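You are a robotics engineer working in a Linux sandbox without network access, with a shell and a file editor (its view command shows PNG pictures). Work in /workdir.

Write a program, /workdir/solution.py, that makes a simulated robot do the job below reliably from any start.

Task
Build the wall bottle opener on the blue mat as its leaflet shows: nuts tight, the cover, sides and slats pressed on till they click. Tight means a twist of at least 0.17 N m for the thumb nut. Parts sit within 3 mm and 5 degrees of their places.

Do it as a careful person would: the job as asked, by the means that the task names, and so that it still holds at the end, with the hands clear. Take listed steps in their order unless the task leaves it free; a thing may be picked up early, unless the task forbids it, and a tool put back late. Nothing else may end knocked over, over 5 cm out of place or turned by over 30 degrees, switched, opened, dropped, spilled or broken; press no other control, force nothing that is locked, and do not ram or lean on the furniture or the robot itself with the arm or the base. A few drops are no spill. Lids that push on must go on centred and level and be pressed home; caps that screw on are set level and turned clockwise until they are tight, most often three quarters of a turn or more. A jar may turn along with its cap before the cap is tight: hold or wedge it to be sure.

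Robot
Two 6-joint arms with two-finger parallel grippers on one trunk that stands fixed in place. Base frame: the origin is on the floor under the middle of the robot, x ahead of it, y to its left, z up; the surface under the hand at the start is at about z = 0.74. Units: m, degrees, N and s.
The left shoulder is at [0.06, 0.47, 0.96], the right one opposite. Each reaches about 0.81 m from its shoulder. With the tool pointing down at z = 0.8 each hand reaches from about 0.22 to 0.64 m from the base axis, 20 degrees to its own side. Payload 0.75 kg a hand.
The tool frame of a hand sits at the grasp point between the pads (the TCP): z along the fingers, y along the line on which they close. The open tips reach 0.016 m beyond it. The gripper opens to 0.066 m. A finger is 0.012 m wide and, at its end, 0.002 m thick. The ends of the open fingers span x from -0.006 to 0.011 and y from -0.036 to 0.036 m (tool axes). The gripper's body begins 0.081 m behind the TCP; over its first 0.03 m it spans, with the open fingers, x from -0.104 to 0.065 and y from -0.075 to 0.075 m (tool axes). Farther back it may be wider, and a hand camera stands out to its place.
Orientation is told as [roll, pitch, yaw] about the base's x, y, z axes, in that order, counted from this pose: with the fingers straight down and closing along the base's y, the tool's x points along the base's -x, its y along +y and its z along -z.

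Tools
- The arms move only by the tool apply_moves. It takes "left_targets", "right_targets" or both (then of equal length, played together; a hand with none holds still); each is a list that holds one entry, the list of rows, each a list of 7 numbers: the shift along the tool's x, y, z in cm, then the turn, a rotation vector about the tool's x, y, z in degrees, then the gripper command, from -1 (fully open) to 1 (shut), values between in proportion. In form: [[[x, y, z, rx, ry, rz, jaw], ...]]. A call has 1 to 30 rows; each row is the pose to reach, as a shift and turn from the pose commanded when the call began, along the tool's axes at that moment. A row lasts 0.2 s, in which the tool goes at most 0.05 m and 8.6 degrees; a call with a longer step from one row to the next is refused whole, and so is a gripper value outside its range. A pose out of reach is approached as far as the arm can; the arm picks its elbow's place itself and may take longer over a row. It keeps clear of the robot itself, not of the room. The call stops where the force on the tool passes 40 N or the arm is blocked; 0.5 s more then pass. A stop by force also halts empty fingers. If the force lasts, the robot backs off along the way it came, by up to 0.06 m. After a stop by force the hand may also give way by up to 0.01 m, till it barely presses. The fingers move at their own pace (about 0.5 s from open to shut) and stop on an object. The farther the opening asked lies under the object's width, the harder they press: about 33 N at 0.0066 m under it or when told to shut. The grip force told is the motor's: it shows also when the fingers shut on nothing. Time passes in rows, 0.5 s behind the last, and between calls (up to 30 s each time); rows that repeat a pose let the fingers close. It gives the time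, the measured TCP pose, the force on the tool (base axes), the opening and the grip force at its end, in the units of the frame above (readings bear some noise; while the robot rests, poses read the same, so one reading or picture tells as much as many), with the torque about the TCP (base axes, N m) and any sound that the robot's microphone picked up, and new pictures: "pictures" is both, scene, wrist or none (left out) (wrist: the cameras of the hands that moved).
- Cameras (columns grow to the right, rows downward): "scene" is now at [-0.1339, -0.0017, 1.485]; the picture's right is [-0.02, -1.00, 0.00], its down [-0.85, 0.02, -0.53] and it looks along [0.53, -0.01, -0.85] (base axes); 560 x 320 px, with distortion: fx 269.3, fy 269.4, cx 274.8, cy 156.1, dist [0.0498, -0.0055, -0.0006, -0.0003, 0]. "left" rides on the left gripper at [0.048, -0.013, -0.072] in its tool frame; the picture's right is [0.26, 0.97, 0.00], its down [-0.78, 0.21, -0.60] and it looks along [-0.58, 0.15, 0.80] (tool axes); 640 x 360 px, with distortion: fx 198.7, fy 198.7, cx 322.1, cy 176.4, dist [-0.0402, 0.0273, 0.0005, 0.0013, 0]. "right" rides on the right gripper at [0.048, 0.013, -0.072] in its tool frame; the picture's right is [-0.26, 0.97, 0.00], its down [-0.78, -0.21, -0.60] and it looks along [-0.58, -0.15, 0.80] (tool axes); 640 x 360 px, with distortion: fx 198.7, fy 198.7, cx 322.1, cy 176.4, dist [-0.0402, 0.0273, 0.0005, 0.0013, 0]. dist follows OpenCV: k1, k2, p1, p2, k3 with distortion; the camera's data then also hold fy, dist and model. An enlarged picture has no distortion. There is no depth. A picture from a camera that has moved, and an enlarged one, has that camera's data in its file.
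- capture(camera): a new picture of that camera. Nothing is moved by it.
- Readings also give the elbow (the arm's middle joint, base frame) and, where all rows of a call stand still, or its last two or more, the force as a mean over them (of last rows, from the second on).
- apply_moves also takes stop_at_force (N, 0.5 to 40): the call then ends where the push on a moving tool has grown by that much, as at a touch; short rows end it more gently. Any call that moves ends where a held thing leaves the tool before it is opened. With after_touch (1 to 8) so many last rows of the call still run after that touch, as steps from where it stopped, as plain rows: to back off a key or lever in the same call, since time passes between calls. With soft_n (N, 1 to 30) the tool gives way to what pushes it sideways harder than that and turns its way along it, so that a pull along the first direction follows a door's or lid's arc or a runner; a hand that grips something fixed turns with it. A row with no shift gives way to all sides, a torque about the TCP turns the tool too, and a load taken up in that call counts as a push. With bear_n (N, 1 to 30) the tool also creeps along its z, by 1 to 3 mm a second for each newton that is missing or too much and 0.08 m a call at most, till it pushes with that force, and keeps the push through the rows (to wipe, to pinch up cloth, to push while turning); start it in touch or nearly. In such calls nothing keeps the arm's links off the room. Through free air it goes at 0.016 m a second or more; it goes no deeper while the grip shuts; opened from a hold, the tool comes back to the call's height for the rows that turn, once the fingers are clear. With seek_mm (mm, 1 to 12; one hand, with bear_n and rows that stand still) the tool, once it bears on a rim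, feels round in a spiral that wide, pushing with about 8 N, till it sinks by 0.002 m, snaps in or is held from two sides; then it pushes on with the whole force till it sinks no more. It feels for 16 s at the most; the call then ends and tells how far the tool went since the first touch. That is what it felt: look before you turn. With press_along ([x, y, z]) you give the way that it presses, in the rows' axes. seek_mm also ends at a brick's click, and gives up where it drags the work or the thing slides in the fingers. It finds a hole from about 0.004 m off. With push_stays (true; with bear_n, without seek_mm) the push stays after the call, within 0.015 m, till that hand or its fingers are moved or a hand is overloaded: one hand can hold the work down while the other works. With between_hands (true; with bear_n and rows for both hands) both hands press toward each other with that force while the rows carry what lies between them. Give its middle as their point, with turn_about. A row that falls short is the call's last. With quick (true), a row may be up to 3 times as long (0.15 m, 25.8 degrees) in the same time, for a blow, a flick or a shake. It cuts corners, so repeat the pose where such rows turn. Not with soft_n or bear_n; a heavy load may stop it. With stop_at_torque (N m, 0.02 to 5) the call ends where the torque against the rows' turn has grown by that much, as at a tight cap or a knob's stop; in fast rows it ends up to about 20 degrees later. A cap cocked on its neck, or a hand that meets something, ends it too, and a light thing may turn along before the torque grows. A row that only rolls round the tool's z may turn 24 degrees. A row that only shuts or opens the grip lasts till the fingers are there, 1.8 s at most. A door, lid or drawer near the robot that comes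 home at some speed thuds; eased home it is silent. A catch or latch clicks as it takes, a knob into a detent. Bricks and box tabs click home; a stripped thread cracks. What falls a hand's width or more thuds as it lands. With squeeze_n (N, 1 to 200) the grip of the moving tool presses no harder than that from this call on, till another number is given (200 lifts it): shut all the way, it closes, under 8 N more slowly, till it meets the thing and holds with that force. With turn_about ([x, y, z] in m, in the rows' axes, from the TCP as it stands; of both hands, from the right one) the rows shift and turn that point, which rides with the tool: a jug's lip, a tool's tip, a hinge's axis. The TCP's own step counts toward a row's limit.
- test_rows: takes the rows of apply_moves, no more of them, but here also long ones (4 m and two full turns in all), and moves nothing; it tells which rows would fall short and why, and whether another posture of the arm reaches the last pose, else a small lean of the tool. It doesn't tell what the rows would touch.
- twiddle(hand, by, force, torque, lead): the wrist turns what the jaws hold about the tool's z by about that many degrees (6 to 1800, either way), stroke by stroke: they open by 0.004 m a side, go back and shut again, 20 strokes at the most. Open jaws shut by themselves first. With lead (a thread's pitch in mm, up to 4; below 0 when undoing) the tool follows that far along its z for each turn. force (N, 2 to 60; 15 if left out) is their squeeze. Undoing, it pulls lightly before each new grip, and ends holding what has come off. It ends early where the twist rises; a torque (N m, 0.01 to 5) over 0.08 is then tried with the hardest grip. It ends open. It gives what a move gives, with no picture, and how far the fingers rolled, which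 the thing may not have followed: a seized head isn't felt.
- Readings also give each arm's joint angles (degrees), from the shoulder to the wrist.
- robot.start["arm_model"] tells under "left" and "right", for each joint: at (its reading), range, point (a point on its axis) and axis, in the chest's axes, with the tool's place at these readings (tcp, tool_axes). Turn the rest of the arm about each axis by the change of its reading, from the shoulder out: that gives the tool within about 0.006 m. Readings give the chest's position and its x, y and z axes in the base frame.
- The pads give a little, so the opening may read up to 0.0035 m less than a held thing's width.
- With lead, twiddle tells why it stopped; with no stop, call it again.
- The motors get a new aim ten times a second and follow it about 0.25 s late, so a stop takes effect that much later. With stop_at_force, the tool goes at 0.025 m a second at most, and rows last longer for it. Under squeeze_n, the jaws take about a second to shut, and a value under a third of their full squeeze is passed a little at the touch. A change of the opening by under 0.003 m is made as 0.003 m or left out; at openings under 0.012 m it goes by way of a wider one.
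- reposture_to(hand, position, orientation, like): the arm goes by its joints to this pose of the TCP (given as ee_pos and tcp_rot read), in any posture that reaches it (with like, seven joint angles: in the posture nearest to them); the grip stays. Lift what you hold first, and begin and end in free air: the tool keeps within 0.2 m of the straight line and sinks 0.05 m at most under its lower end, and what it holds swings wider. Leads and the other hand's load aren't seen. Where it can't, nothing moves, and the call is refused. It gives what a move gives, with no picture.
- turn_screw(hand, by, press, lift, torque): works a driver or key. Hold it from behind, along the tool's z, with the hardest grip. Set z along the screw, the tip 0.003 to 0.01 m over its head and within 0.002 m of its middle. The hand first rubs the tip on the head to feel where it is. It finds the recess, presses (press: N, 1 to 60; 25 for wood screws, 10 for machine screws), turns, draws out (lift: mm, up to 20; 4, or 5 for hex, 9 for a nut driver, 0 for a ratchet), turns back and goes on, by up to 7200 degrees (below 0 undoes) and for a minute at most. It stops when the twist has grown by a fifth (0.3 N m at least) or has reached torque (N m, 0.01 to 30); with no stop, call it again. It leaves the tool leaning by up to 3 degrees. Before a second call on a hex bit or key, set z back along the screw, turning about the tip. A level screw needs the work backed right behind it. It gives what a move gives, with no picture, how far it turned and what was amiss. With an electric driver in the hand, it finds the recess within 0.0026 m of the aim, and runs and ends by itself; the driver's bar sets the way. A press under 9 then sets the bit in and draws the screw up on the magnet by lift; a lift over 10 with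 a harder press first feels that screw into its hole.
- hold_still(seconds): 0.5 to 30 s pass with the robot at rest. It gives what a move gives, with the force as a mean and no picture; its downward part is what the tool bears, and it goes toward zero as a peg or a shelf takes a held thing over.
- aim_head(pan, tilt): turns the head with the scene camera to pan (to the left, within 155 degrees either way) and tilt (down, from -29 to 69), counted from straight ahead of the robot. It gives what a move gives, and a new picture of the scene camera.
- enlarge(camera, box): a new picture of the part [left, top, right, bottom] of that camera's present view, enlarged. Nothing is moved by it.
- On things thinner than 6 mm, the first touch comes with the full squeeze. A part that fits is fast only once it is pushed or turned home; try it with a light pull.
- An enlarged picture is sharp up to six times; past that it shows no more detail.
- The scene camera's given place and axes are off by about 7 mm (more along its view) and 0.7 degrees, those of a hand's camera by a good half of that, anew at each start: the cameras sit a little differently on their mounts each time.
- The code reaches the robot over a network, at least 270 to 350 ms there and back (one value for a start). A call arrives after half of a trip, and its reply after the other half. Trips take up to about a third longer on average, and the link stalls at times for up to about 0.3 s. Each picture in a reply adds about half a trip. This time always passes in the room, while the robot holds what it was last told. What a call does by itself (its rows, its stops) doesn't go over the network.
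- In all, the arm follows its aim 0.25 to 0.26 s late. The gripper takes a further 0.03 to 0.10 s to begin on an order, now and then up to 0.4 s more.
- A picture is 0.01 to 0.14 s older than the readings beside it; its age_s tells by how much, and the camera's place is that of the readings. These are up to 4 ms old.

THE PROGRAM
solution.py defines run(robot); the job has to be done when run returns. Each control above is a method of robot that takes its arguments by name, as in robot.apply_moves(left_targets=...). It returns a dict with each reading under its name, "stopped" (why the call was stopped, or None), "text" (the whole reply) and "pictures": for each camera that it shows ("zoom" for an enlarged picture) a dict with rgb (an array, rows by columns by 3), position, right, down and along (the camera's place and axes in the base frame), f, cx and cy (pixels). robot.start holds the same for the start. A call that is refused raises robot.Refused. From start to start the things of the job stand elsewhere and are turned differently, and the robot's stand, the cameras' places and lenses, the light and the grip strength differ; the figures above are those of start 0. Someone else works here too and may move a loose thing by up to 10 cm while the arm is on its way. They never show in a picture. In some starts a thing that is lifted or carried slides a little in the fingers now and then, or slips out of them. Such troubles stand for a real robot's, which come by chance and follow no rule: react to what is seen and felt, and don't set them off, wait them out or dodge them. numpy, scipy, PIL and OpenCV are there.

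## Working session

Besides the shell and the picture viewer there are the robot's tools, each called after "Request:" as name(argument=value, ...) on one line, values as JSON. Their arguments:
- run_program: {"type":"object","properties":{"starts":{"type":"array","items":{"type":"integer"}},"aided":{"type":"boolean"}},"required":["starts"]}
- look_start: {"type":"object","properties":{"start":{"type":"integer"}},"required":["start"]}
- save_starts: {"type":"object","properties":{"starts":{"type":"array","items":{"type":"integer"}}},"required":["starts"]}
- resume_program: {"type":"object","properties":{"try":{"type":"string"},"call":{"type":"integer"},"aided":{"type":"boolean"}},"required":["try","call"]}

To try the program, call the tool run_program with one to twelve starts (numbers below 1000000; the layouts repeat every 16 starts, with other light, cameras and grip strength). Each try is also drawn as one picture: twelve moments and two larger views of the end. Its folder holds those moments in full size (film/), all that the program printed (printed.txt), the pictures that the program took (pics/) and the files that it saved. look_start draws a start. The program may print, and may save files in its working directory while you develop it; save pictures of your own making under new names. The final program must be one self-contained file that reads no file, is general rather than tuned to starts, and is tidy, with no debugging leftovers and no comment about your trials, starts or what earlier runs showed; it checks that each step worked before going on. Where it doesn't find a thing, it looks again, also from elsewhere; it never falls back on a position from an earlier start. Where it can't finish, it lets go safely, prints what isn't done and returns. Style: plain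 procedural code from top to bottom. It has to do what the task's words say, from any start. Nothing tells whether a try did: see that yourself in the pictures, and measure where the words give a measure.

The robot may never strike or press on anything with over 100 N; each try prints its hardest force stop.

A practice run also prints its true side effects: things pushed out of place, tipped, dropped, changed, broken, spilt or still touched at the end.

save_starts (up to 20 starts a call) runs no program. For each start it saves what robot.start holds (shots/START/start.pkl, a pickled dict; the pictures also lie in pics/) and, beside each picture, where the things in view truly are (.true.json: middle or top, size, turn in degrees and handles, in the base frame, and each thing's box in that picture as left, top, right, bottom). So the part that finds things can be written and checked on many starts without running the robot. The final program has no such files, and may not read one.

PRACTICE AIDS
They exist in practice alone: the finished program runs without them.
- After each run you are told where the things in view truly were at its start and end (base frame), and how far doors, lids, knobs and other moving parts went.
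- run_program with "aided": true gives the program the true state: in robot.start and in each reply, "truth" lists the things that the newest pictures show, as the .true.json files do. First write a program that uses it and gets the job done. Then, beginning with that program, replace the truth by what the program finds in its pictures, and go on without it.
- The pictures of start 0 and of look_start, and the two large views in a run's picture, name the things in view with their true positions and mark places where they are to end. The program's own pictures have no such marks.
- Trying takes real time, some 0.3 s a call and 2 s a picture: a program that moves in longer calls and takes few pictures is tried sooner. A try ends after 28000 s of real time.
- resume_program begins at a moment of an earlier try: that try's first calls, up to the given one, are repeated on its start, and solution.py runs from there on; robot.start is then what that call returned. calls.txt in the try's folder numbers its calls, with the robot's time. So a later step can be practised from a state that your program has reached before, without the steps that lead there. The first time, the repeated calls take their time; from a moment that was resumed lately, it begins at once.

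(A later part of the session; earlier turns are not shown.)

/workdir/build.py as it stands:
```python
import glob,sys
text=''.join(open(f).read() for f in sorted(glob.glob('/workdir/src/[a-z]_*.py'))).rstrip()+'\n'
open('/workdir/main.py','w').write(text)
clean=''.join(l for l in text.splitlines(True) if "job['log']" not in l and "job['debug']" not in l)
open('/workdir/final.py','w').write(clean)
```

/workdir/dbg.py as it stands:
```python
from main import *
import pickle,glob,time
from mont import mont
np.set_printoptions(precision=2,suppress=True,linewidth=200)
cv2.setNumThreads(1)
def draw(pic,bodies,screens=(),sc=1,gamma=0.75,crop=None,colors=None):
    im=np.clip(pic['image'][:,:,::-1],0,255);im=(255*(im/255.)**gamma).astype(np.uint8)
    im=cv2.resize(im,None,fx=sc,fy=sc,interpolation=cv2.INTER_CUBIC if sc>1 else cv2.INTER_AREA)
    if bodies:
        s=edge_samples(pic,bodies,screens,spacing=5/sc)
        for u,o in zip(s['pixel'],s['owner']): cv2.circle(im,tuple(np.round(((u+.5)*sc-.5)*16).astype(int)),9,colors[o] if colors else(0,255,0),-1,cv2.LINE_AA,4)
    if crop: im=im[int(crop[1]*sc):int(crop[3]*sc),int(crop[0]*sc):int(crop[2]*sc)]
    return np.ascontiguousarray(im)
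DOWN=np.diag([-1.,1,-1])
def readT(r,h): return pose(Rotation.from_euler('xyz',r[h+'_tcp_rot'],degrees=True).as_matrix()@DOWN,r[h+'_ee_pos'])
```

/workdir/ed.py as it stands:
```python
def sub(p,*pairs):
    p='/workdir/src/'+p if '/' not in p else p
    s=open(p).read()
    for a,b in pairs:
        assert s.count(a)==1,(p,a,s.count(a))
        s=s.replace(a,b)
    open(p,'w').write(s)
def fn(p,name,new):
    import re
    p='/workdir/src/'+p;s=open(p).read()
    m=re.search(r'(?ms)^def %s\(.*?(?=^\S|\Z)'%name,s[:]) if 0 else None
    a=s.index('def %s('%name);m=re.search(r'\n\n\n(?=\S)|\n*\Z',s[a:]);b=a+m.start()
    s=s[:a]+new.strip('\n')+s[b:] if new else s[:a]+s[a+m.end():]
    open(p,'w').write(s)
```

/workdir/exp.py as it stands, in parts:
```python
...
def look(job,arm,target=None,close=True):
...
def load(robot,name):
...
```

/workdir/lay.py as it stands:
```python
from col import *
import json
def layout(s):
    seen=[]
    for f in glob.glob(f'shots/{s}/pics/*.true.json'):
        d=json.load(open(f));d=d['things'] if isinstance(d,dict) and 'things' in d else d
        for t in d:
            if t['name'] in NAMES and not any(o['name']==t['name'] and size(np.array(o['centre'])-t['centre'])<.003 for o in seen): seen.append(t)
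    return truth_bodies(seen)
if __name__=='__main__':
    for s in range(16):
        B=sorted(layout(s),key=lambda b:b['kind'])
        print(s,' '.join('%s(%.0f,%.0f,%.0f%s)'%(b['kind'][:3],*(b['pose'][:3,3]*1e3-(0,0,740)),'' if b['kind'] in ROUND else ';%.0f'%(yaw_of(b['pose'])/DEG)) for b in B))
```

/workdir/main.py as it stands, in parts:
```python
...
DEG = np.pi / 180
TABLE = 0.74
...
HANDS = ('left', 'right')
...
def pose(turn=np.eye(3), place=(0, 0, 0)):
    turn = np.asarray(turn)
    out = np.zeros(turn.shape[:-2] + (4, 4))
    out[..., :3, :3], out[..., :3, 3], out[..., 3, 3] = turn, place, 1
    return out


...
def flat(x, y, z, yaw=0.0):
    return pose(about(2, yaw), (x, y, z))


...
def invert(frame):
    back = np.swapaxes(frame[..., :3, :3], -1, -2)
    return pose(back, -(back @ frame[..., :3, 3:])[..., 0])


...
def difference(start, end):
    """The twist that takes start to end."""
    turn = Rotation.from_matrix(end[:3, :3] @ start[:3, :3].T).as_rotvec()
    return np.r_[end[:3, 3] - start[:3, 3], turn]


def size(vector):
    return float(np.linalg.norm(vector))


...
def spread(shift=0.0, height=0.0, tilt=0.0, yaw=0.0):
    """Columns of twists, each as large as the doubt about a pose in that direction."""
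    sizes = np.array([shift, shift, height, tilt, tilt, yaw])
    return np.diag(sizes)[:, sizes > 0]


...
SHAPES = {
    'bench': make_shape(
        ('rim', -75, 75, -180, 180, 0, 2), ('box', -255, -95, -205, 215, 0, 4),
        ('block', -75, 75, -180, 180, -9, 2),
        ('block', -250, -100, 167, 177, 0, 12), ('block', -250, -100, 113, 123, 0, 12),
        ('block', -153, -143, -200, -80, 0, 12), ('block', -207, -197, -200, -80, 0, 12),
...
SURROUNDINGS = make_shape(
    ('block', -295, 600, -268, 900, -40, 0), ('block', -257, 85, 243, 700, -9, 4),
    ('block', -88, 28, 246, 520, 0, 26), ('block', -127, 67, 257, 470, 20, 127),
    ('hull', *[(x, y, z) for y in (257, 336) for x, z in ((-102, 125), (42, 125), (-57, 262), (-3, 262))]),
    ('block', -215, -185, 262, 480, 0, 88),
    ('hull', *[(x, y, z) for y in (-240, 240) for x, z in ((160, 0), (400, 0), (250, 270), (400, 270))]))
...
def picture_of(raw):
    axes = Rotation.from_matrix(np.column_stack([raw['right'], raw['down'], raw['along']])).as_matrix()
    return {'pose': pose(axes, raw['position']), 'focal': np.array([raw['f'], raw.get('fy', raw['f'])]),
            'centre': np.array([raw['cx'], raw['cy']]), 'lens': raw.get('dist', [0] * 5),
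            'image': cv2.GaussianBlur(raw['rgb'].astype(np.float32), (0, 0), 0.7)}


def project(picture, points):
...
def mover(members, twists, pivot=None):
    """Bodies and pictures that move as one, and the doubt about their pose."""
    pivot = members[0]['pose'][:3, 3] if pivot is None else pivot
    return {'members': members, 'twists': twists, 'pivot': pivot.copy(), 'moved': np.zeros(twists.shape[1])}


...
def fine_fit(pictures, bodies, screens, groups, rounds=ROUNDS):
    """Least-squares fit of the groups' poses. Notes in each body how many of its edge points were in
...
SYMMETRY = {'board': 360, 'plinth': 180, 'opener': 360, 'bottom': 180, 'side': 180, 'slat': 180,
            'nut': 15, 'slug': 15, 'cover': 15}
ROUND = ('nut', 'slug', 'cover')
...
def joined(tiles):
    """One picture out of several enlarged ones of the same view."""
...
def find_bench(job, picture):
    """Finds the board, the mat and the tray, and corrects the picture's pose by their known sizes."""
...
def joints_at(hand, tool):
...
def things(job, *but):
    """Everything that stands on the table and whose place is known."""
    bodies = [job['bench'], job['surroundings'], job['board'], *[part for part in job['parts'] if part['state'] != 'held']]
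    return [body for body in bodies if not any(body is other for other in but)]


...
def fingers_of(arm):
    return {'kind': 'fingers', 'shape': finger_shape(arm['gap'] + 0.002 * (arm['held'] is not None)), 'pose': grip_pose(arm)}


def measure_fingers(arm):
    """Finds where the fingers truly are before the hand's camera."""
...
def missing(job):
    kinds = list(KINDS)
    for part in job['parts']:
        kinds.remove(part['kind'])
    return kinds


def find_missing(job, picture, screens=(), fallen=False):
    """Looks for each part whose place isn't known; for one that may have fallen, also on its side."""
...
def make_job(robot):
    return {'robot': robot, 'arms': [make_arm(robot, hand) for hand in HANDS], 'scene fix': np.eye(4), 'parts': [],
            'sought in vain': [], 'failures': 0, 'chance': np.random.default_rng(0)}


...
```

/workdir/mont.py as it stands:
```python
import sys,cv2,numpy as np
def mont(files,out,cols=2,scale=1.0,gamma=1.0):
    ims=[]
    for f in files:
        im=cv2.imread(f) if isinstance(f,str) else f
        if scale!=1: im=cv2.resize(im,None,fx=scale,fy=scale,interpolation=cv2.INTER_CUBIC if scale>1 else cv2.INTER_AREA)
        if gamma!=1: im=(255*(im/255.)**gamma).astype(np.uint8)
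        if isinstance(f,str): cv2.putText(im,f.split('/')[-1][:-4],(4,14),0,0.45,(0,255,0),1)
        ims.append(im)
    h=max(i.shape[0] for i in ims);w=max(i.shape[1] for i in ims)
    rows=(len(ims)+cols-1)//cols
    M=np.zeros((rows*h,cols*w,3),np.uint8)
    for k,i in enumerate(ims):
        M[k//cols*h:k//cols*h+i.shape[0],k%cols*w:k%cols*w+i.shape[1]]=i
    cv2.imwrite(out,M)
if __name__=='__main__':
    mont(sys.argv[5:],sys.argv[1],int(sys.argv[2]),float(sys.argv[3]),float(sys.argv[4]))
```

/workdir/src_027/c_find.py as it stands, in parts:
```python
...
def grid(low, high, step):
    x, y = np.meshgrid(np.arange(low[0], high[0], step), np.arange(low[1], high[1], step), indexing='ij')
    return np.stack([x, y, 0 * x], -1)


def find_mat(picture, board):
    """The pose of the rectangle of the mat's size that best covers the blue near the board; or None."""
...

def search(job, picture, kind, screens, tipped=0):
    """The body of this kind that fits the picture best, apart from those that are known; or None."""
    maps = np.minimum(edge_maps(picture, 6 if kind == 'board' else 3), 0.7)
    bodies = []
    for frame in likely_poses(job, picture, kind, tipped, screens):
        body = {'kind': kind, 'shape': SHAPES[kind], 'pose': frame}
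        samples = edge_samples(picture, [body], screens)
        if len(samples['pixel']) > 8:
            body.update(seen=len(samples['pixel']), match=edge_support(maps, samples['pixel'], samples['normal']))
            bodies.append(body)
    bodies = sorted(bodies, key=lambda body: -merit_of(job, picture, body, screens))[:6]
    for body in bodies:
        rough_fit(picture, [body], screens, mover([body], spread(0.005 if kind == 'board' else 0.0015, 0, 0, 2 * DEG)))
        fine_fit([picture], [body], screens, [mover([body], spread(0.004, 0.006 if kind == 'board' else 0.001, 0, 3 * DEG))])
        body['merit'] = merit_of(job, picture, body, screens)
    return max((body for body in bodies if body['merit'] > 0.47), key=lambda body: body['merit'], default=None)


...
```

View /workdir/v/a.png

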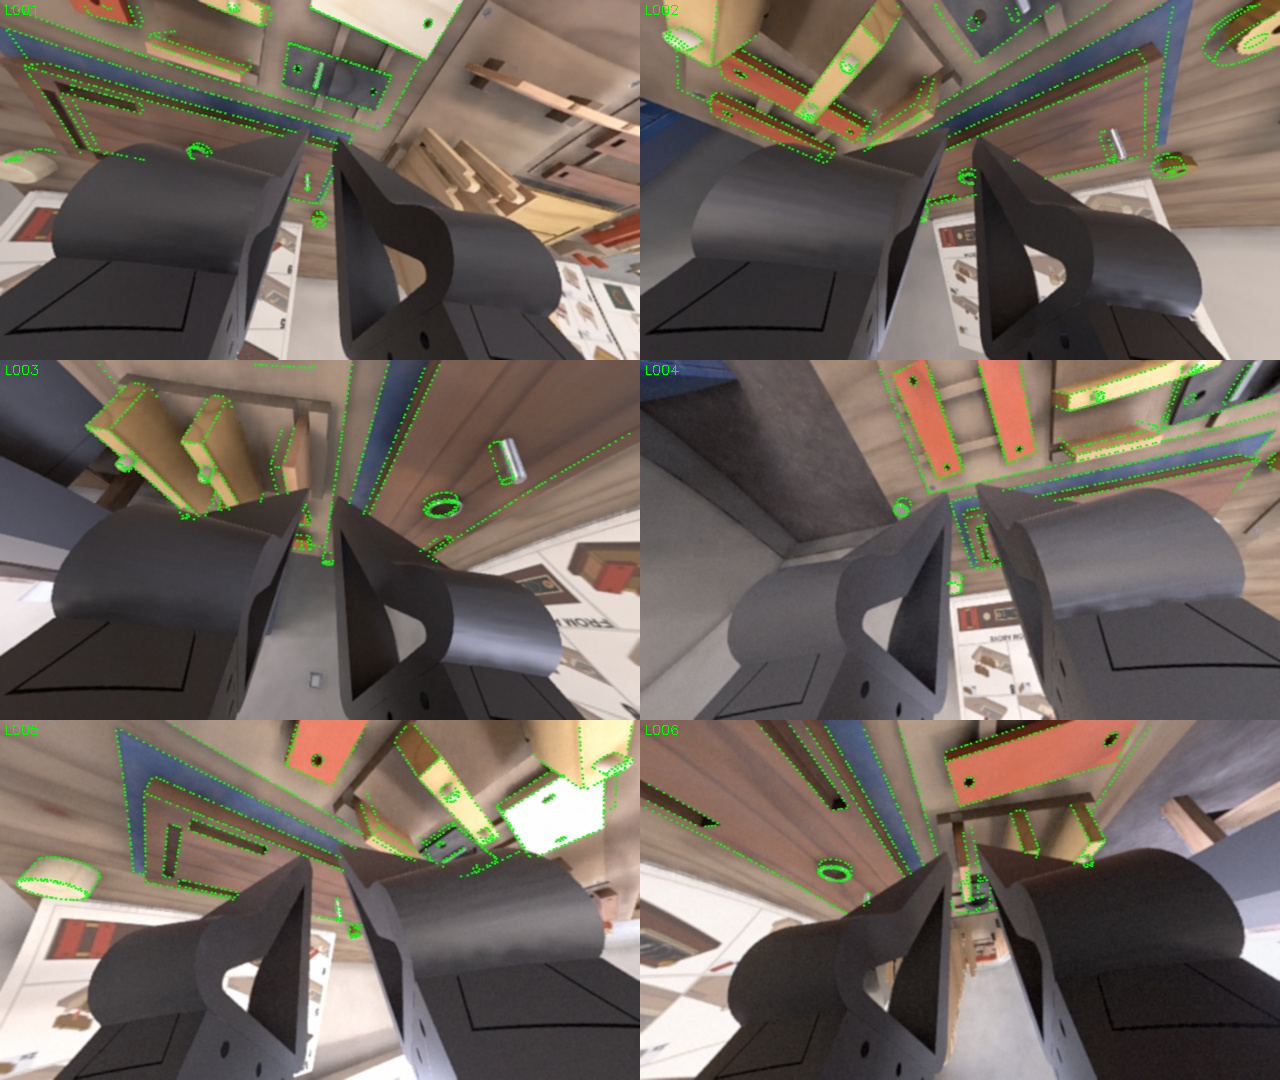

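```bash
cd /workdir; for s in 17 19 23 25 27; do for c in left right scene; do python3 -c "
import json;d=json.load(open('runs/029_start$s/pics/000_$c.json'));print($s,'$c',{k:v for k,v in d.items() if k in('f','fy','cx','cy','dist','model')})"; done; done; python3 - <<'E'
import pickle,glob,numpy as np
from main import *
np.set_printoptions(precision=1,suppress=True,linewidth=200)
for s in (17,18,20,21,23,25,26,27):
    j=pickle.load(open(sorted(glob.glob(f'runs/029_start{s}/s[02]_*.pkl'))[-1],'rb'))
    for a in j['arms']:
        e=a['error'];print(s,a['hand'][0],e[:9]/DEG,e[9:15]*1e3,e[15:18]/DEG)
    print('   scene fix',difference(np.eye(4),j['scene fix'])[3:]/DEG)
E
```

```text
17 left {'f': 198.7, 'cx': 322.1, 'cy': 176.4, 'fy': 198.7, 'dist': [-0.0402, 0.0273, 0.0005, 0.0013, 0], 'model': 'radial'}
17 right {'f': 198.7, 'cx': 322.1, 'cy': 176.4, 'fy': 198.7, 'dist': [-0.0402, 0.0273, 0.0005, 0.0013, 0], 'model': 'radial'}
17 scene {'f': 195.4, 'cx': 274.8, 'cy': 156.1, 'fy': 195.5, 'dist': [0.0498, -0.0055, -0.0006, -0.0003, 0], 'model': 'radial'}
19 left {'f': 198.7, 'cx': 322.1, 'cy': 176.4, 'fy': 198.7, 'dist': [-0.0402, 0.0273, 0.0005, 0.0013, 0], 'model': 'radial'}
19 right {'f': 198.7, 'cx': 322.1, 'cy': 176.4, 'fy': 198.7, 'dist': [-0.0402, 0.0273, 0.0005, 0.0013, 0], 'model': 'radial'}
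19 scene {'f': 215.2, 'cx': 274.8, 'cy': 156.1, 'fy': 215.2, 'dist': [0.0498, -0.0055, -0.0006, -0.0003, 0], 'model': 'radial'}
23 left {'f': 198.7, 'cx': 322.1, 'cy': 176.4, 'fy': 198.7, 'dist': [-0.0402, 0.0273, 0.0005, 0.0013, 0], 'model': 'radial'}
23 right {'f': 198.7, 'cx': 322.1, 'cy': 176.4, 'fy': 198.7, 'dist': [-0.0402, 0.0273, 0.0005, 0.0013, 0], 'model': 'radial'}
23 scene {'f': 216.0, 'cx': 274.8, 'cy': 156.1, 'fy': 216.0, 'dist': [0.0498, -0.0055, -0.0006, -0.0003, 0], 'model': 'radial'}
25 left {'f': 198.7, 'cx': 322.1, 'cy': 176.4, 'fy': 198.7, 'dist': [-0.0402, 0.0273, 0.0005, 0.0013, 0], 'model': 'radial'}
25 right {'f': 198.7, 'cx': 322.1, 'cy': 176.4, 'fy': 198.7, 'dist': [-0.0402, 0.0273, 0.0005, 0.0013, 0], 'model': 'radial'}
25 scene {'f': 225.1, 'cx': 274.8, 'cy': 156.1, 'fy': 225.1, 'dist': [0.0498, -0.0055, -0.0006, -0.0003, 0], 'model': 'radial'}
27 left {'f': 198.7, 'cx': 322.1, 'cy': 176.4, 'fy': 198.7, 'dist': [-0.0402, 0.0273, 0.0005, 0.0013, 0], 'model': 'radial'}
27 right {'f': 198.7, 'cx': 322.1, 'cy': 176.4, 'fy': 198.7, 'dist': [-0.0402, 0.0273, 0.0005, 0.0013, 0], 'model': 'radial'}
27 scene {'f': 264.7, 'cx': 274.8, 'cy': 156.1, 'fy': 264.8, 'dist': [0.0498, -0.0055, -0.0006, -0.0003, 0], 'model': 'radial'}
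17 l [ 0.4 -0.4  0.3 -3.3 -1.7  0.8  0.  -0.1 -0.1] [-11.9  -0.4  -0.7   1.6   2.3   0.4] [-0.3 -0.3  0.1]
17 r [ 1.6 -0.4  0.1 -6.2 -0.  -0.6 -0.  -0.   0.3] [-15.8   0.6  -0.2   8.1   4.1  -2.5] [ 0.2 -0.5 -0.1]
   scene fix [-0.1 -0.3  0. ]
18 l [-0.2 -0.  -0.3 -1.1 -0.9 -1.4  0.   0.   0.1] [-1.8 -0.6  0.2  1.8  0.8 -2.2] [-0.1 -0.4 -0.2]
18 r [-0.3 -0.3 -0.1  1.3 -1.8 -0.4 -0.   0.   0.1] [-8.2 -8.  -0.3 -0.9  2.8  1. ] [ 0.1 -0.4 -0.1]
   scene fix [-0.5 -0.6 -0. ]
20 l [-0.5  0.1  0.1  1.   1.5 -0.7  0.  -0.  -0.1] [ 9.7 -4.6  0.2 -2.4  6.   1.8] [ 0.2  0.  -0.1]
20 r [-0.6  0.1 -0.3  0.7  0.5 -0.9 -0.1 -0.1 -0.1] [-0.4 -3.3 -0.3 -3.7 -1.3  2.2] [-0.   0.5 -0.1]
   scene fix [ 0.3  0.3 -0. ]
21 l [-0.9  0.2 -0.4  0.3  0.2  1.4 -0.1 -0.  -0.1] [ 4.8 -0.9 -0.8 -0.8 -0.3  2.9] [-0.3  0.1  0.2]
21 r [-0.2 -0.8  0.7  0.3 -0.5 -2.9  0.1  0.1  0.1] [ 1.5 -6.6  1.9  1.9  2.7 -3.1] [ 0.1 -0.3 -0.5]
   scene fix [-0.4 -0.7  0. ]
23 l [ 2.3 -0.1 -0.6 -2.6  0.7 -1.9  0.1 -0.8  0.1] [23.7 -0.3  1.2  3.4  1.6  4.1] [ 0.1 -0.2 -0.4]
23 r [-1.1  0.  -0.4  3.2  0.  -3.1  0.  -0.1  0.2] [35.7  3.3  2.9  1.5  4.1 -4.9] [-0.1 -0.7 -0.5]
   scene fix [ 0.2 -1.3  0.1]
25 l [ 0.5 -0.2  0.5  5.  -0.4 -4.5 -0.2 -0.5  0.5] [-16.   -9.5   2.3  -4.8   1.    2.7] [ 0.1  1.1 -0.7]
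25 r [ 1.4 -0.3  0.  -3.6  0.5  0.4  0.  -0.1  0. ] [ 0.7  4.6  0.8 -2.  -1.2 -0. ] [-0.3 -0.   0.1]
   scene fix [0.  0.1 0. ]
26 l [-1.2  0.1 -0.   2.7  0.7  1.1 -0.1 -0.  -0.1] [-0.2 -9.9 -0.   0.7 -1.  -1.6] [-0.1 -0.2  0.2]
26 r [ 0.  -0.4  0.7 -1.2  0.2  3.   0.1  0.  -0. ] [-4.3 -6.6  0.4  2.9  2.2 -2.5] [-0.1  0.   0.5]
   scene fix [-0.1 -0.4  0.2]
27 l [ 1.4  0.1 -0.6 -5.9 -0.1 -3.9 -0.1  0.   0.1] [-10.1   7.5  -1.1  -0.4  -1.5  -0.4] [-0.  -0.3 -0.6]
27 r [-0.2 -0.2 -0.2  1.7  2.8 -0.8 -0.  -0.  -0. ] [ 1.9 -4.7 -0.3 -1.6  2.5  0.7] [-0.1 -0.  -0.1]
   scene fix [-0.  -0.3  0.1]
```

```bash
cd /workdir; ls runs/029_start25/pics | wc -l; ls runs/029_start25/pics | grep png | head -34 | tr '\n' ' '; echo; grep -vE "bear" runs/029_start19/log.txt | head -24 | cut -c1-170; head -24 runs/029_start19/calls.txt | cut -c1-100; cat t_find.py | head -40
```

```text
408
000_left.png 000_right.png 000_scene.png 003_scene.png 004_scene.png 005_zoom.png 006_zoom.png 007_zoom.png 008_zoom.png 012_left.png 013_zoom.png 015_left.png 016_zoom.png 017_left.png 020_left.png 023_left.png 030_right.png 031_zoom.png 033_right.png 034_zoom.png 035_right.png 038_right.png 040_right.png 046_left.png 047_zoom.png 058_left.png 059_zoom.png 062_left.png 064_zoom.png 1015_left.png 1016_zoom.png 1021_left.png 1022_zoom.png 1025_scene.png 
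#20 MISSING ['side', 'side', 'bottom', 'plinth', 'opener', 'slat', 'slat', 'cover', 'nut', 'nut', 'slug']
#20 PLAN plinth None
#20 FAILED plinth
#20 survey
#25 PLAN plinth ('fit', 'left', 1.3, 25, array([9., 0., 4.]))
#25 take_hold
 #29 L1 ok x5 m0.63 brd 0.23/9 cam 15.0/2.2 plinth 0.93/245 true [-145. -215.   15.] err [-4.9  3.4 -0.6] tilt 3/0
#38 L2 ok x5 m0.53 brd 0.55/95 cam 9.4/2.1 plinth 0.60/283 true [-51.  -8.  65.] err [2.1 9.8 0.9] tilt 1/1 at [41.2  1.6 41.1  0.1 -1.3 -2.2]
#39 lower_onto
 #42 L3 ok x5 m0.66 brd 0.54/93 cam 1.7/0.4 plinth 0.94/278 true [-92. -12.  60.] err [ 2.1 10.8 -0.4] tilt 0/0 at [ 0.2 -1.2 34.6  0.2 -0.2  0.3]
#78 lower_onto FALSE
#83 L4 ok x5 m0.71 brd 0.90/246 cam 4.2/0.9 plinth 0.94/276 true [-60. -10.  69.] err [-5.9 -9.8  4.9] tilt 1/0 at [ 24.1 -19.7  48.9   1.    0.1  -0. ]
#84 lower_onto
 #87 L5 ok x5 m0.71 brd 0.67/88 cam 0.6/0.1 plinth 0.93/276 true [-83.  10.  56.] err [-3.9  1.3  4.1] tilt 0/1 at [ 3.1 11.4 35.1  0.2  0.1  1. ]
#121 lower_onto FALSE
#126 L6 ok x5 m0.65 brd 0.62/105 cam 0.5/0.1 plinth 0.91/276 true [-52.   2.  63.] err [-3.6  0.5  4.3] tilt 1/1 at [34.3  2.5 42.3 -0.   0.6 -0.1]
#127 lower_onto
 #130 L7 ok x1 m0.74 brd 0.71/91 cam 0.6/0.2 plinth 0.93/275 true [-85.   2.  61.] err [-3.4  0.2  2.9] tilt 1/0 at [ 1.6  2.3 38.9  0.7 -0.3  0.6]
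#165 lower_onto FALSE
#167 FAILED plinth
#167 free_hand
 #167 put_down
  #172 L8 ok x5 m0.67 brd 0.00/0 cam 4.1/0.5 plinth 0.86/278 true [-151. -211.   52.] err [-6.4 -5.3 -2.9] tilt 0/3
  #178 L9 ok x5 m0.69 brd 0.00/0 cam 2.9/1.0 plinth 0.93/259 true [-149. -216.   15.] err [-8.5 -4.8 -0.2] tilt 1/0
1 1.7 s reposture_to
2 3.7 s reposture_to
3 5.1 s aim_head
4 5.5 s capture
5 6.0 s enlarge
6 6.4 s enlarge
7 6.9 s enlarge
8 7.3 s enlarge
9 11.6 s aim_head
10 12.0 s capture
11 12.5 s enlarge
12 12.9 s enlarge
13 13.3 s enlarge
14 13.8 s enlarge
15 18.2 s aim_head
16 18.6 s capture
17 19.1 s enlarge
18 19.5 s enlarge
19 20.0 s enlarge
20 20.4 s enlarge
21 23.5 s capture
22 23.9 s enlarge
23 24.4 s enlarge
24 24.8 s enlarge
from col import *
import sys
ims=[]
for s in(2,4,9,10,12,15):
    L=pickle.load(open(f'runs/007_start{s}/log.pkl','rb'));t0=time.time()
    head=[e for e in L if e['tag']=='head'][0];B=truth_bodies(head['truth'])
    p=joined([picture_of(e['pictures']['zoom']) for e in L if e['tag']=='survey'])
    job={};ok=find_bench(job,p);b=job['bench'];K=[b,job['board'],job['surroundings']]
    out=[]
    for k in('side','side','bottom','plinth','opener','slat','slat','cover','nut','nut','slug'):
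        f=search(job,p,k,K)
        if f is None:out.append(k+' MISSING');continue
        K.append(f);nx=search(job,p,k,K) if len(sys.argv)>1 and sum(x.get('kind')==k for x in K)==sum(x==k for x in('side','side','bottom','plinth','opener','slat','slat','cover','nut','nut','slug')) else None
        t=min([x for x in B if x['kind']==k] or [f],key=lambda x:size(x['pose'][:3,3]-f['pose'][:3,3]));tb=[x for x in B if x['kind']=='board'][0]
        d=difference(invert(tb['pose'])@t['pose'],invert(K[1]['pose'])@f['pose']);per=SYMMETRY[k]
        out.append('%s %.2f%s e%.1f/%.0f'%(k,f['merit'],'(%.2f)'%nx['merit'] if nx else '',size(d[:3])*1e3,0 if k in ROUND else (d[5]/DEG+per/2)%per-per/2))
    print(s,'%.1fs'%(time.time()-t0),p['image'].shape,'bench %.2f board %.2f'%(b['match'],K[1]['match']),b['pose'][:2,3]*1e3,'; '.join(out))
    ims.append(draw(p,K[:2]+K[3:],sc=1))
mont([i[80:540,180:1050] for i in ims],"v/a.png",1)
```

```bash
cd /workdir; cat runs/029_start25/pics/005_zoom.json | head -c 700; echo; cat > rep.py <<'E'
"""offline replay of the first pictures of a run"""
from lay import *
import main,os,sys,time
def raw(f):
    d=json.load(open(f[:-4]+'.json'));d['rgb']=cv2.imread(f)[...,::-1];return d
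def files(run):return sorted(glob.glob(run+'/pics/*.png'),key=lambda f:int(os.path.basename(f).split('_')[0]))
def cam(f):return f.rsplit('_',1)[1][:-4]
def scenes(run):
    F=files(run)[3:];out=[];cur=[]
    for f in F:
        if cam(f)=='zoom':cur.append(f)
        else:
            if cur:out.append(cur);cur=[]
            if cam(f)!='scene':break
    return [joined([picture_of(raw(f)) for f in c]) for c in out[:3]]
class R0:start=pickle.load(open('shots/0/start.pkl','rb'))
def truth(run):
    s=int(run.split('start')[1])%16;B=layout(s)
    if s==2:B.append({'kind':'nut','shape':SHAPES['nut'],'pose':flat(.501,.043,TABLE)})
    return B
def errs(job,B):
    tb=[x for x in B if x['kind']=='board'][0];out=[]
    for f in job['parts']:
        k=f['kind'];r=invert(job['board']['pose'])@f['pose'];d=min((difference(invert(tb['pose'])@t['pose'],r) for t in B if t['kind']==k),key=lambda d:size(d[:3]));per=SYMMETRY[k]
        out.append((k,size(d[:3])*1e3,0 if k in ROUND else (d[5]/DEG+per/2)%per-per/2))
    return out
RUNS=sorted(glob.glob('runs/02[79]_start*'))
if __name__=='__main__':
  for run in [r for r in RUNS if len(sys.argv)<2 or r.split('start')[1] in sys.argv[1:]]:
    B=truth(run);tb=[x for x in B if x['kind']=='board'][0]
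    for p in scenes(run):
        t=time.time();job=make_job(R0);g=p['pose'];ok=find_bench(job,p)
        if 'board' not in job:print(run,'NO BOARD');continue
        find_missing(job,p);E=errs(job,B)
        print(run[9:],ok,'f%.0f'%p['focal'][0],'bench %.2f board %.2f'%(job['bench']['match'],job['board']['match']),np.round(difference(tb['pose'],job['board']['pose'])[[0,1,5]]*(1e3,1e3,57.3),1),'fix',np.round(difference(g,p['pose'])*np.r_[[1e3]*3,[57.3]*3],1),missing(job),' '.join('%s %.0f/%.0f'%e for e in E if e[1]>3.5 or abs(e[2])>3),'%.0fs'%(time.time()-t),flush=True)
E
OMP_NUM_THREADS=1 python3 rep.py
```

```text
{"position": [-0.1248, 0.0043, 1.496], "right": [0.0517, -0.9987, 0.0], "down": [-0.7641, -0.0395, -0.6439], "along": [0.643, 0.0333, -0.7651], "f": 897.0, "cx": 459.5, "cy": 151.3, "age_s": 0.03}
start0 True f1073 bench 0.50 board 0.83 [-11.4  -7.3  -0.7] fix [-1.1 -1.1 -1.7  0.3  0.3 -0.2] []  9s
start1 True f905 bench 0.60 board 0.88 [-6.1  0.4 -0.1] fix [-1.4 -0.6 -1.8  0.1 -0.1  0. ] []  9s
start2 True f916 bench 0.56 board 0.83 [  9.2 -12.3  -0.2] fix [-2.7  2.8  1.1 -0.6 -0.2  0.1] ['nut'] nut 6/0 8s
start3 True f900 bench 0.62 board 0.88 [ 3.7 -3.   0. ] fix [-2.3 -0.4  5.2  0.1 -0.3  0. ] []  9s
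start5 True f818 bench 0.59 board 0.86 [-9.8 -6.2 -0.5] fix [ 0.9  0.7 -0.8  0.1  0.3 -0.1] ['side'] slug 4/0 8s
start6 True f1064 bench 0.63 board 0.91 [ 6.5 -3.  -0.4] fix [-2.1  1.2 -0.1 -0.1 -0.3 -0.1] [] slug 5/0 8s
start17 True f780 bench 0.58 board 0.81 [-12.2  -8.   -0.3] fix [ -5.5   1.2 -10.3  -0.1  -0.3   0. ] []  8s
start18 True f1028 bench 0.59 board 0.84 [-2.5 -7.2 -0.4] fix [-2.5  2.   2.5 -0.5 -0.6 -0. ] []  9s
start19 False f858 bench 0.63 board 0.48 [-16.4   2.5   1.1] fix [-3.7  2.5  6.7  0.2 -0.4 -0. ] [] side 12/-2 side 12/-2 bottom 12/-2 plinth 16/-1 opener 15/-1 slat 9/-2 slat 7/-2 cover 4/0 nut 17/0 nut 17/0 slug 5/0 9s
start19 False f859 bench 0.62 board 0.49 [-22.5  -2.6  -0.1] fix [-4.8  0.6  7.5  0.1 -0.3 -0.2] [] side 15/-1 side 16/-0 bottom 15/-1 plinth 16/-1 opener 16/-0 slat 14/-1 slat 13/-1 cover 12/0 nut 17/0 nut 16/0 slug 12/0 9s
start19 False f858 bench 0.61 board 0.48 [-14.    6.7   2.9] fix [-6.   5.   6.1  0.3 -0.5  0.1] [] side 14/-3 side 11/-3 bottom 10/-3 plinth 19/-3 opener 16/-3 slat 8/-3 slat 10/-3 cover 8/0 nut 20/0 nut 20/0 slug 12/0 9s
start20 True f860 bench 0.58 board 0.84 [ 1.5 -4.4 -0.1] fix [-1.2 -1.4  1.3  0.3  0.3 -0. ] []  8s
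start21 True f861 bench 0.59 board 0.85 [ 1.9 -8.8 -0.4] fix [-2.7  1.3 -1.  -0.4 -0.7  0. ] [] slug 5/0 8s
start23 True f861 bench 0.74 board 0.74 [36.2  5.9  0.6] fix [ -8.1  -1.9 -15.4   0.2  -1.3   0.1] [] side 6/-0 side 5/-0 plinth 5/-0 slat 5/-0 slat 6/-1 7s
start25 True f897 bench 0.61 board 0.85 [-4.5  1.3  0.5] fix [ -3.5  -1.9 -18.    0.    0.1   0. ] []  7s
start26 True f970 bench 0.56 board 0.83 [ -5.3 -10.7  -0.4] fix [-4.   1.1  0.1 -0.1 -0.4  0.2] []  8s
start27 True f1054 bench 0.52 board 0.86 [-8.8 -2.  -0.2] fix [ -2.3  -0.8 -13.   -0.   -0.3   0.1] []  9s
```

```bash
cd /workdir; cat > t_x.py <<'E'
from rep import *
from mont import mont
ims=[]
for s in (19,23):
    run=f'runs/029_start{s}';p=scenes(run)[0];job=make_job(R0);find_bench(job,p)
    im=draw(p,[job['bench'],job['board']],sc=1);c=project(p,job['board']['pose'][:3,3])[0].astype(int)
    raw_=np.clip(p['image'],0,255).astype(np.uint8)[...,::-1]
    for i in (raw_,im):ims.append(cv2.resize(i[max(0,c[1]-75):c[1]+95,c[0]-200:c[0]+200],None,fx=1.6,fy=1.6,interpolation=cv2.INTER_CUBIC))
mont(ims,'v/a.png',2)
E
OMP_NUM_THREADS=1 python3 t_x.py
```

```text
(no output)
```

View /workdir/v/a.png

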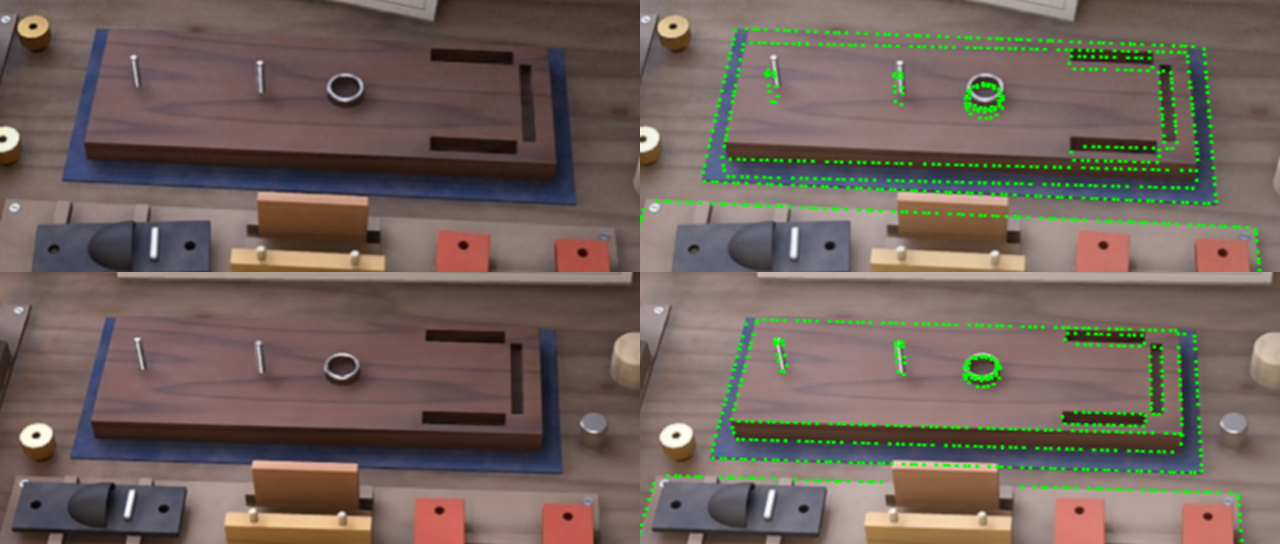

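```bash
cd /workdir; cat > /tmp/e4.py <<'E'
from ed import *
fn('c_find.py','find_bench','''
def refit(picture, body, shifts):
    """The best of the fits of a lying body that begin at these shifts from its pose."""
    trials = [dict(body, pose=pose(place=shift) @ body['pose']) for shift in shifts]
    for trial in trials * 2:
        fine_fit([picture], [trial], [], [mover([trial], spread(0.006, 0.004, 0, 3 * DEG))])
    return max(trials, key=lambda trial: trial['match'])


def find_bench(job, picture):
    """Finds the board, the mat and the tray, and corrects the picture's pose by their known sizes."""
    board = search(job, picture, 'board', [], least=0.3)
    if board is None:
        return False
    board = refit(picture, board, grid((-0.02, -0.008), (0.021, 0.009), 0.004)[:, ::2].reshape(-1, 3))
    sight = board['pose'][:3, 3] - picture['pose'][:3, 3]
    board['pose'][:3, 3] += sight * (TABLE + 0.002 - board['pose'][2, 3]) / sight[2]
    movers = [mover([picture], spread(0.007, 0.01, 0.7 * DEG, 0.7 * DEG)), mover([board], spread(0.02, 0, 0, 3 * DEG))]
    fine_fit([picture], [board], [], movers)
    mat = find_mat(picture, board)
    if mat is None:
        return False
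    bench = {'kind': 'bench', 'shape': SHAPES['bench'], 'pose': mat}
    fine_fit([picture], [bench, board], [], movers + [mover([bench], spread(0.004, 0, 0, DEG))])
    job.update(board=board, bench=bench, surroundings={'kind': 'surroundings', 'shape': SURROUNDINGS, 'pose': bench['pose']})
    return bench['match'] > 0.35 and board['match'] > 0.6
''')
sub('c_find.py',("def search(job, picture, kind, screens, tipped=0):","def search(job, picture, kind, screens, tipped=0, least=0.47):"),("body['merit'] > 0.47)","body['merit'] > least)"))
E
PYTHONPATH=.:$PYTHONPATH python3 /tmp/e4.py; python3 build.py
cat > rep2.py <<'E'
from rep import *
import types
U=np.r_[[1e3]*3,[57.3]*3]
def replay(run,upto=6,show=None):
    F=files(run);start=pickle.load(open('shots/0/start.pkl','rb'))
    B=truth(run);job=make_job(R0);p=scenes(run)[0];assert find_bench(job,p);job['board'].update(stirred=False);find_missing(job,p);job['log']=print
    H=[f for f in F[3:]];i=next(k for k,f in enumerate(H) if cam(f) in HANDS);H=H[i:]
    class Rb:
        def capture(s,camera):f=H.pop(0);assert cam(f)==camera;return {'pictures':{camera:raw(f)}}
        def enlarge(s,camera,box):f=H.pop(0);assert cam(f)=='zoom';return {'pictures':{'zoom':raw(f)}}
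    main.set_opening=lambda arm,o:arm.update(gap=o);out=[];ims=[]
    for n in range(upto):
        arm=job['arms'][HANDS.index(cam(H[0]))];arm['robot']=Rb()
        if cam(H[1])=='zoom':
            if not np.array_equal(arm['fingers'],np.eye(4)):break
            arm['joints']=joints_at(arm['hand'],picture_of(raw(H[0]))['pose']@invert(arm['mount']));measure_fingers(arm)
        arm['gap']=.014;r=look(job,arm);d=job['debug'];c=d[5]
        out.append('%s%s%d %.2f %.2f %.0f/%.1f'%('' if r is not None else '!',arm['hand'][0],d[6],d[4],job['board']['match'],*[size(x) for x in((c['twists']@c['moved'])*U).reshape(2,3)]))
        if show:ims.append(draw(d[0][0],things(job,job['surroundings']),[fingers_of(arm)]))
        if r is not None:find_missing(job,r,[fingers_of(arm)])
    if show:from mont import mont;mont(ims,'v/a.png',2)
    return job,out,B
if __name__=='__main__':
  for run in [r for r in RUNS if (len(sys.argv)<2 or r.split('start')[1] in sys.argv[1:]) and '19' not in r]:
    t=time.time();job,out,B=replay(run,show=len(sys.argv)==2)
    print(run[14:],' | '.join(out),missing(job),' '.join('%s %.0f/%.0f'%e for e in errs(job,B) if e[1]>2.5 or abs(e[2])>3),'%.0fs'%(time.time()-t),flush=True)
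E
export OMP_NUM_THREADS=1 OPENBLAS_NUM_THREADS=1; (python3 rep.py > /tmp/a.txt 2>&1 &); python3 rep2.py; cat /tmp/a.txt | cut -c1-200
```

```text
0 l1 0.81 0.87 14/3.0 | l1 0.80 0.80 2/0.6 | l1 0.78 0.79 1/0.3 | r1 0.81 0.82 12/7.1 | r1 0.79 0.85 10/0.6 | r1 0.76 0.79 1/0.3 []  11s
1 l1 0.82 0.89 7/3.4 | l1 0.81 0.83 3/1.2 | l1 0.75 0.80 1/0.2 | r5 0.54 0.76 19/7.4 | r5 0.59 0.76 8/1.1 []  11s
2 l1 0.78 0.76 12/2.7 | l1 0.81 0.77 7/0.4 | l5 0.70 0.69 2/0.4 | r4 0.70 0.76 15/2.1 | r5 0.69 0.79 7/1.0 | r5 0.69 0.73 4/0.3 [] slat 3/0 nut 5/0 nut 4/0 12s
3 l1 0.81 0.83 5/1.8 | l1 0.79 0.81 3/0.5 | l1 0.75 0.77 1/0.2 | r1 0.73 0.75 13/5.0 | r1 0.77 0.87 5/0.2 | r1 0.74 0.74 3/0.5 []  9s
5 l1 0.81 0.80 10/2.4 | l1 0.80 0.84 0/0.3 | l5 0.66 0.76 1/0.2 | r5 0.57 0.77 15/3.1 [] side 12/0 slug 4/0 11s
6 l1 0.79 0.80 5/2.0 | l1 0.76 0.82 8/0.1 | l1 0.72 0.76 2/0.1 | r1 0.77 0.79 2/1.8 | r1 0.75 0.84 5/0.9 | r1 0.74 0.79 1/0.4 [] slug 5/0 11s
17 l1 0.80 0.78 16/3.3 | l1 0.82 0.81 2/0.9 | l1 0.75 0.74 1/0.1 | r1 0.78 0.79 19/7.1 | r1 0.74 0.81 8/0.6 | r1 0.76 0.80 2/0.5 [] opener 7/-0 9s
18 l1 0.74 0.77 8/2.3 | l1 0.75 0.75 1/0.3 | l5 0.70 0.70 3/0.3 | r1 0.82 0.82 5/2.7 | r1 0.78 0.84 4/0.4 | r1 0.76 0.71 2/0.4 []  11s
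20 l1 0.78 0.75 9/1.8 | l1 0.77 0.77 8/0.8 | l1 0.77 0.81 1/0.5 | r1 0.73 0.77 11/1.6 | r1 0.74 0.81 5/0.6 | r1 0.73 0.75 4/0.7 [] nut 3/0 11s
21 l1 0.79 0.76 8/2.6 | l1 0.80 0.82 3/0.3 | l1 0.72 0.72 1/0.0 | r1 0.82 0.86 8/3.4 | r1 0.78 0.83 6/0.5 | r1 0.82 0.88 2/0.2 []  10s
23 l1 0.77 0.79 19/5.8 | l1 0.78 0.75 5/0.8 | l1 0.71 0.70 2/0.4 | r1 0.81 0.76 24/4.0 | r1 0.77 0.84 10/0.7 | r1 0.78 0.80 2/0.3 []  10s
25 l5 0.71 0.69 8/6.7 | l3 0.80 0.83 11/1.6 | l5 0.60 0.50 7/1.7 | r1 0.81 0.86 4/3.8 | r1 0.75 0.86 5/0.9 | r1 0.80 0.83 1/0.2 []  11s
26 l1 0.80 0.83 10/4.2 | l1 0.82 0.90 1/0.2 | l1 0.80 0.81 2/0.2 | r1 0.76 0.80 12/3.3 | r5 0.70 0.72 5/0.3 | r1 0.73 0.73 3/0.4 [] slat 3/0 12s
27 l1 0.78 0.81 10/9.8 | l1 0.79 0.78 4/0.6 | l1 0.75 0.76 4/0.9 | r1 0.78 0.87 9/3.2 | r1 0.79 0.86 2/0.1 | r1 0.81 0.84 2/0.3 []  11s
start0 True f1073 bench 0.49 board 0.82 [-10.7  -7.3  -0.7] fix [-0.7 -1.  -1.9  0.3  0.3 -0.2] []  10s
start1 True f905 bench 0.60 board 0.88 [-6.   0.5 -0.1] fix [-1.3 -0.6 -1.8  0.1 -0.1  0. ] []  9s
start2 True f916 bench 0.56 board 0.83 [  8.9 -12.4  -0.2] fix [-2.9  2.9  1.2 -0.6 -0.2  0.1] ['nut'] nut 6/0 9s
start3 True f900 bench 0.62 board 0.88 [ 2.9 -3.  -0. ] fix [-2.7 -0.6  5.5  0.2 -0.2  0. ] []  9s
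start5 True f818 bench 0.59 board 0.86 [-9.3 -6.1 -0.5] fix [ 1.2  0.8 -0.7  0.1  0.3 -0.1] [] side 11/0 slug 4/0 8s
start6 True f1064 bench 0.63 board 0.91 [ 6.2 -3.  -0.4] fix [-2.4  1.2 -0.1 -0.1 -0.3 -0.1] [] slug 5/0 9s
start17 True f780 bench 0.58 board 0.81 [-11.3  -7.6  -0.3] fix [ -4.8   1.4 -10.5  -0.1  -0.3   0. ] []  9s
start18 True f1028 bench 0.59 board 0.84 [-3.5 -7.3 -0.4] fix [-3.5  2.   2.6 -0.5 -0.6 -0. ] []  9s
start19 True f858 bench 0.62 board 0.85 [-1.5 -5.4 -0.1] fix [-6.6 -0.2  2.9 -0.2 -0.9  0.1] []  9s
start19 True f859 bench 0.62 board 0.85 [-1.9 -4.6 -0.3] fix [-5.9  1.4  3.  -0.2 -0.8 -0.1] []  10s
start19 True f858 bench 0.62 board 0.84 [-0.6 -5.5 -0.1] fix [-7.4 -0.6  2.2 -0.1 -1.   0. ] []  9s
start20 True f860 bench 0.57 board 0.84 [ 2.1 -4.4 -0. ] fix [-1.6 -1.3  0.7  0.3  0.3 -0. ] []  9s
start21 True f861 bench 0.59 board 0.85 [ 1.2 -9.  -0.4] fix [-3.5  1.2 -1.1 -0.4 -0.7  0. ] []  9s
start23 True f861 bench 0.65 board 0.82 [21.1  7.6  0.5] fix [-3.9 -2.2 -0.2  0.4  0.1  0.1] []  8s
start25 True f897 bench 0.61 board 0.85 [-2.2  1.6  0.5] fix [ -1.4  -1.6 -18.2   0.    0.1   0. ] []  9s
start26 True f970 bench 0.56 board 0.83 [ -5.6 -10.7  -0.4] fix [-4.2  1.1  0.1 -0.1 -0.3  0.2] []  10s
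```

```bash
cd /workdir; ls; wc -l src/*.py final.py main.py exp.py; cat build.py; ls runs | tail -20
```

```text
__pycache__
ba.pkl
ba.py
ba2.py
band.py
body.py
build.py
col.py
dbg.py
dev.py
ed.py
err.py
exp.py
final.py
fing.py
kin.py
lay.py
ld.py
main.py
mont.py
mv.py
mv2.py
mv3.py
mv4.py
pics
rect.py
rep.py
rep2.py
runs
shots
solution.py
src
src_027
start0
stiff.py
t1.py
t2.py
t_a.py
t_dbg.py
t_dim.py
t_find.py
t_map.py
t_mv.py
t_mv2.py
t_nut.py
t_pl2.py
t_plan.py
t_tw.py
t_x.py
v
vis.py
   271 src/a_geometry.py
   175 src/b_vision.py
   252 src/c_find.py
   195 src/d_arms.py
   331 src/e_plan.py
   170 src/f_look.py
   487 src/g_skills.py
    83 src/h_run.py
  1958 final.py
  1964 main.py
    91 exp.py
  5977 total
import glob,sys
text=''.join(open(f).read() for f in sorted(glob.glob('/workdir/src/[a-z]_*.py'))).rstrip()+'\n'
open('/workdir/main.py','w').write(text)
clean=''.join(l for l in text.splitlines(True) if "job['log']" not in l and "job['debug']" not in l)
open('/workdir/final.py','w').write(clean)
025_start0
025_start3
026_start0
026_start3
027_start0
027_start1
027_start2
027_start3
027_start5
027_start6
028_start0
029_start17
029_start18
029_start19
029_start20
029_start21
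029_start23
029_start25
029_start26
029_start27
```

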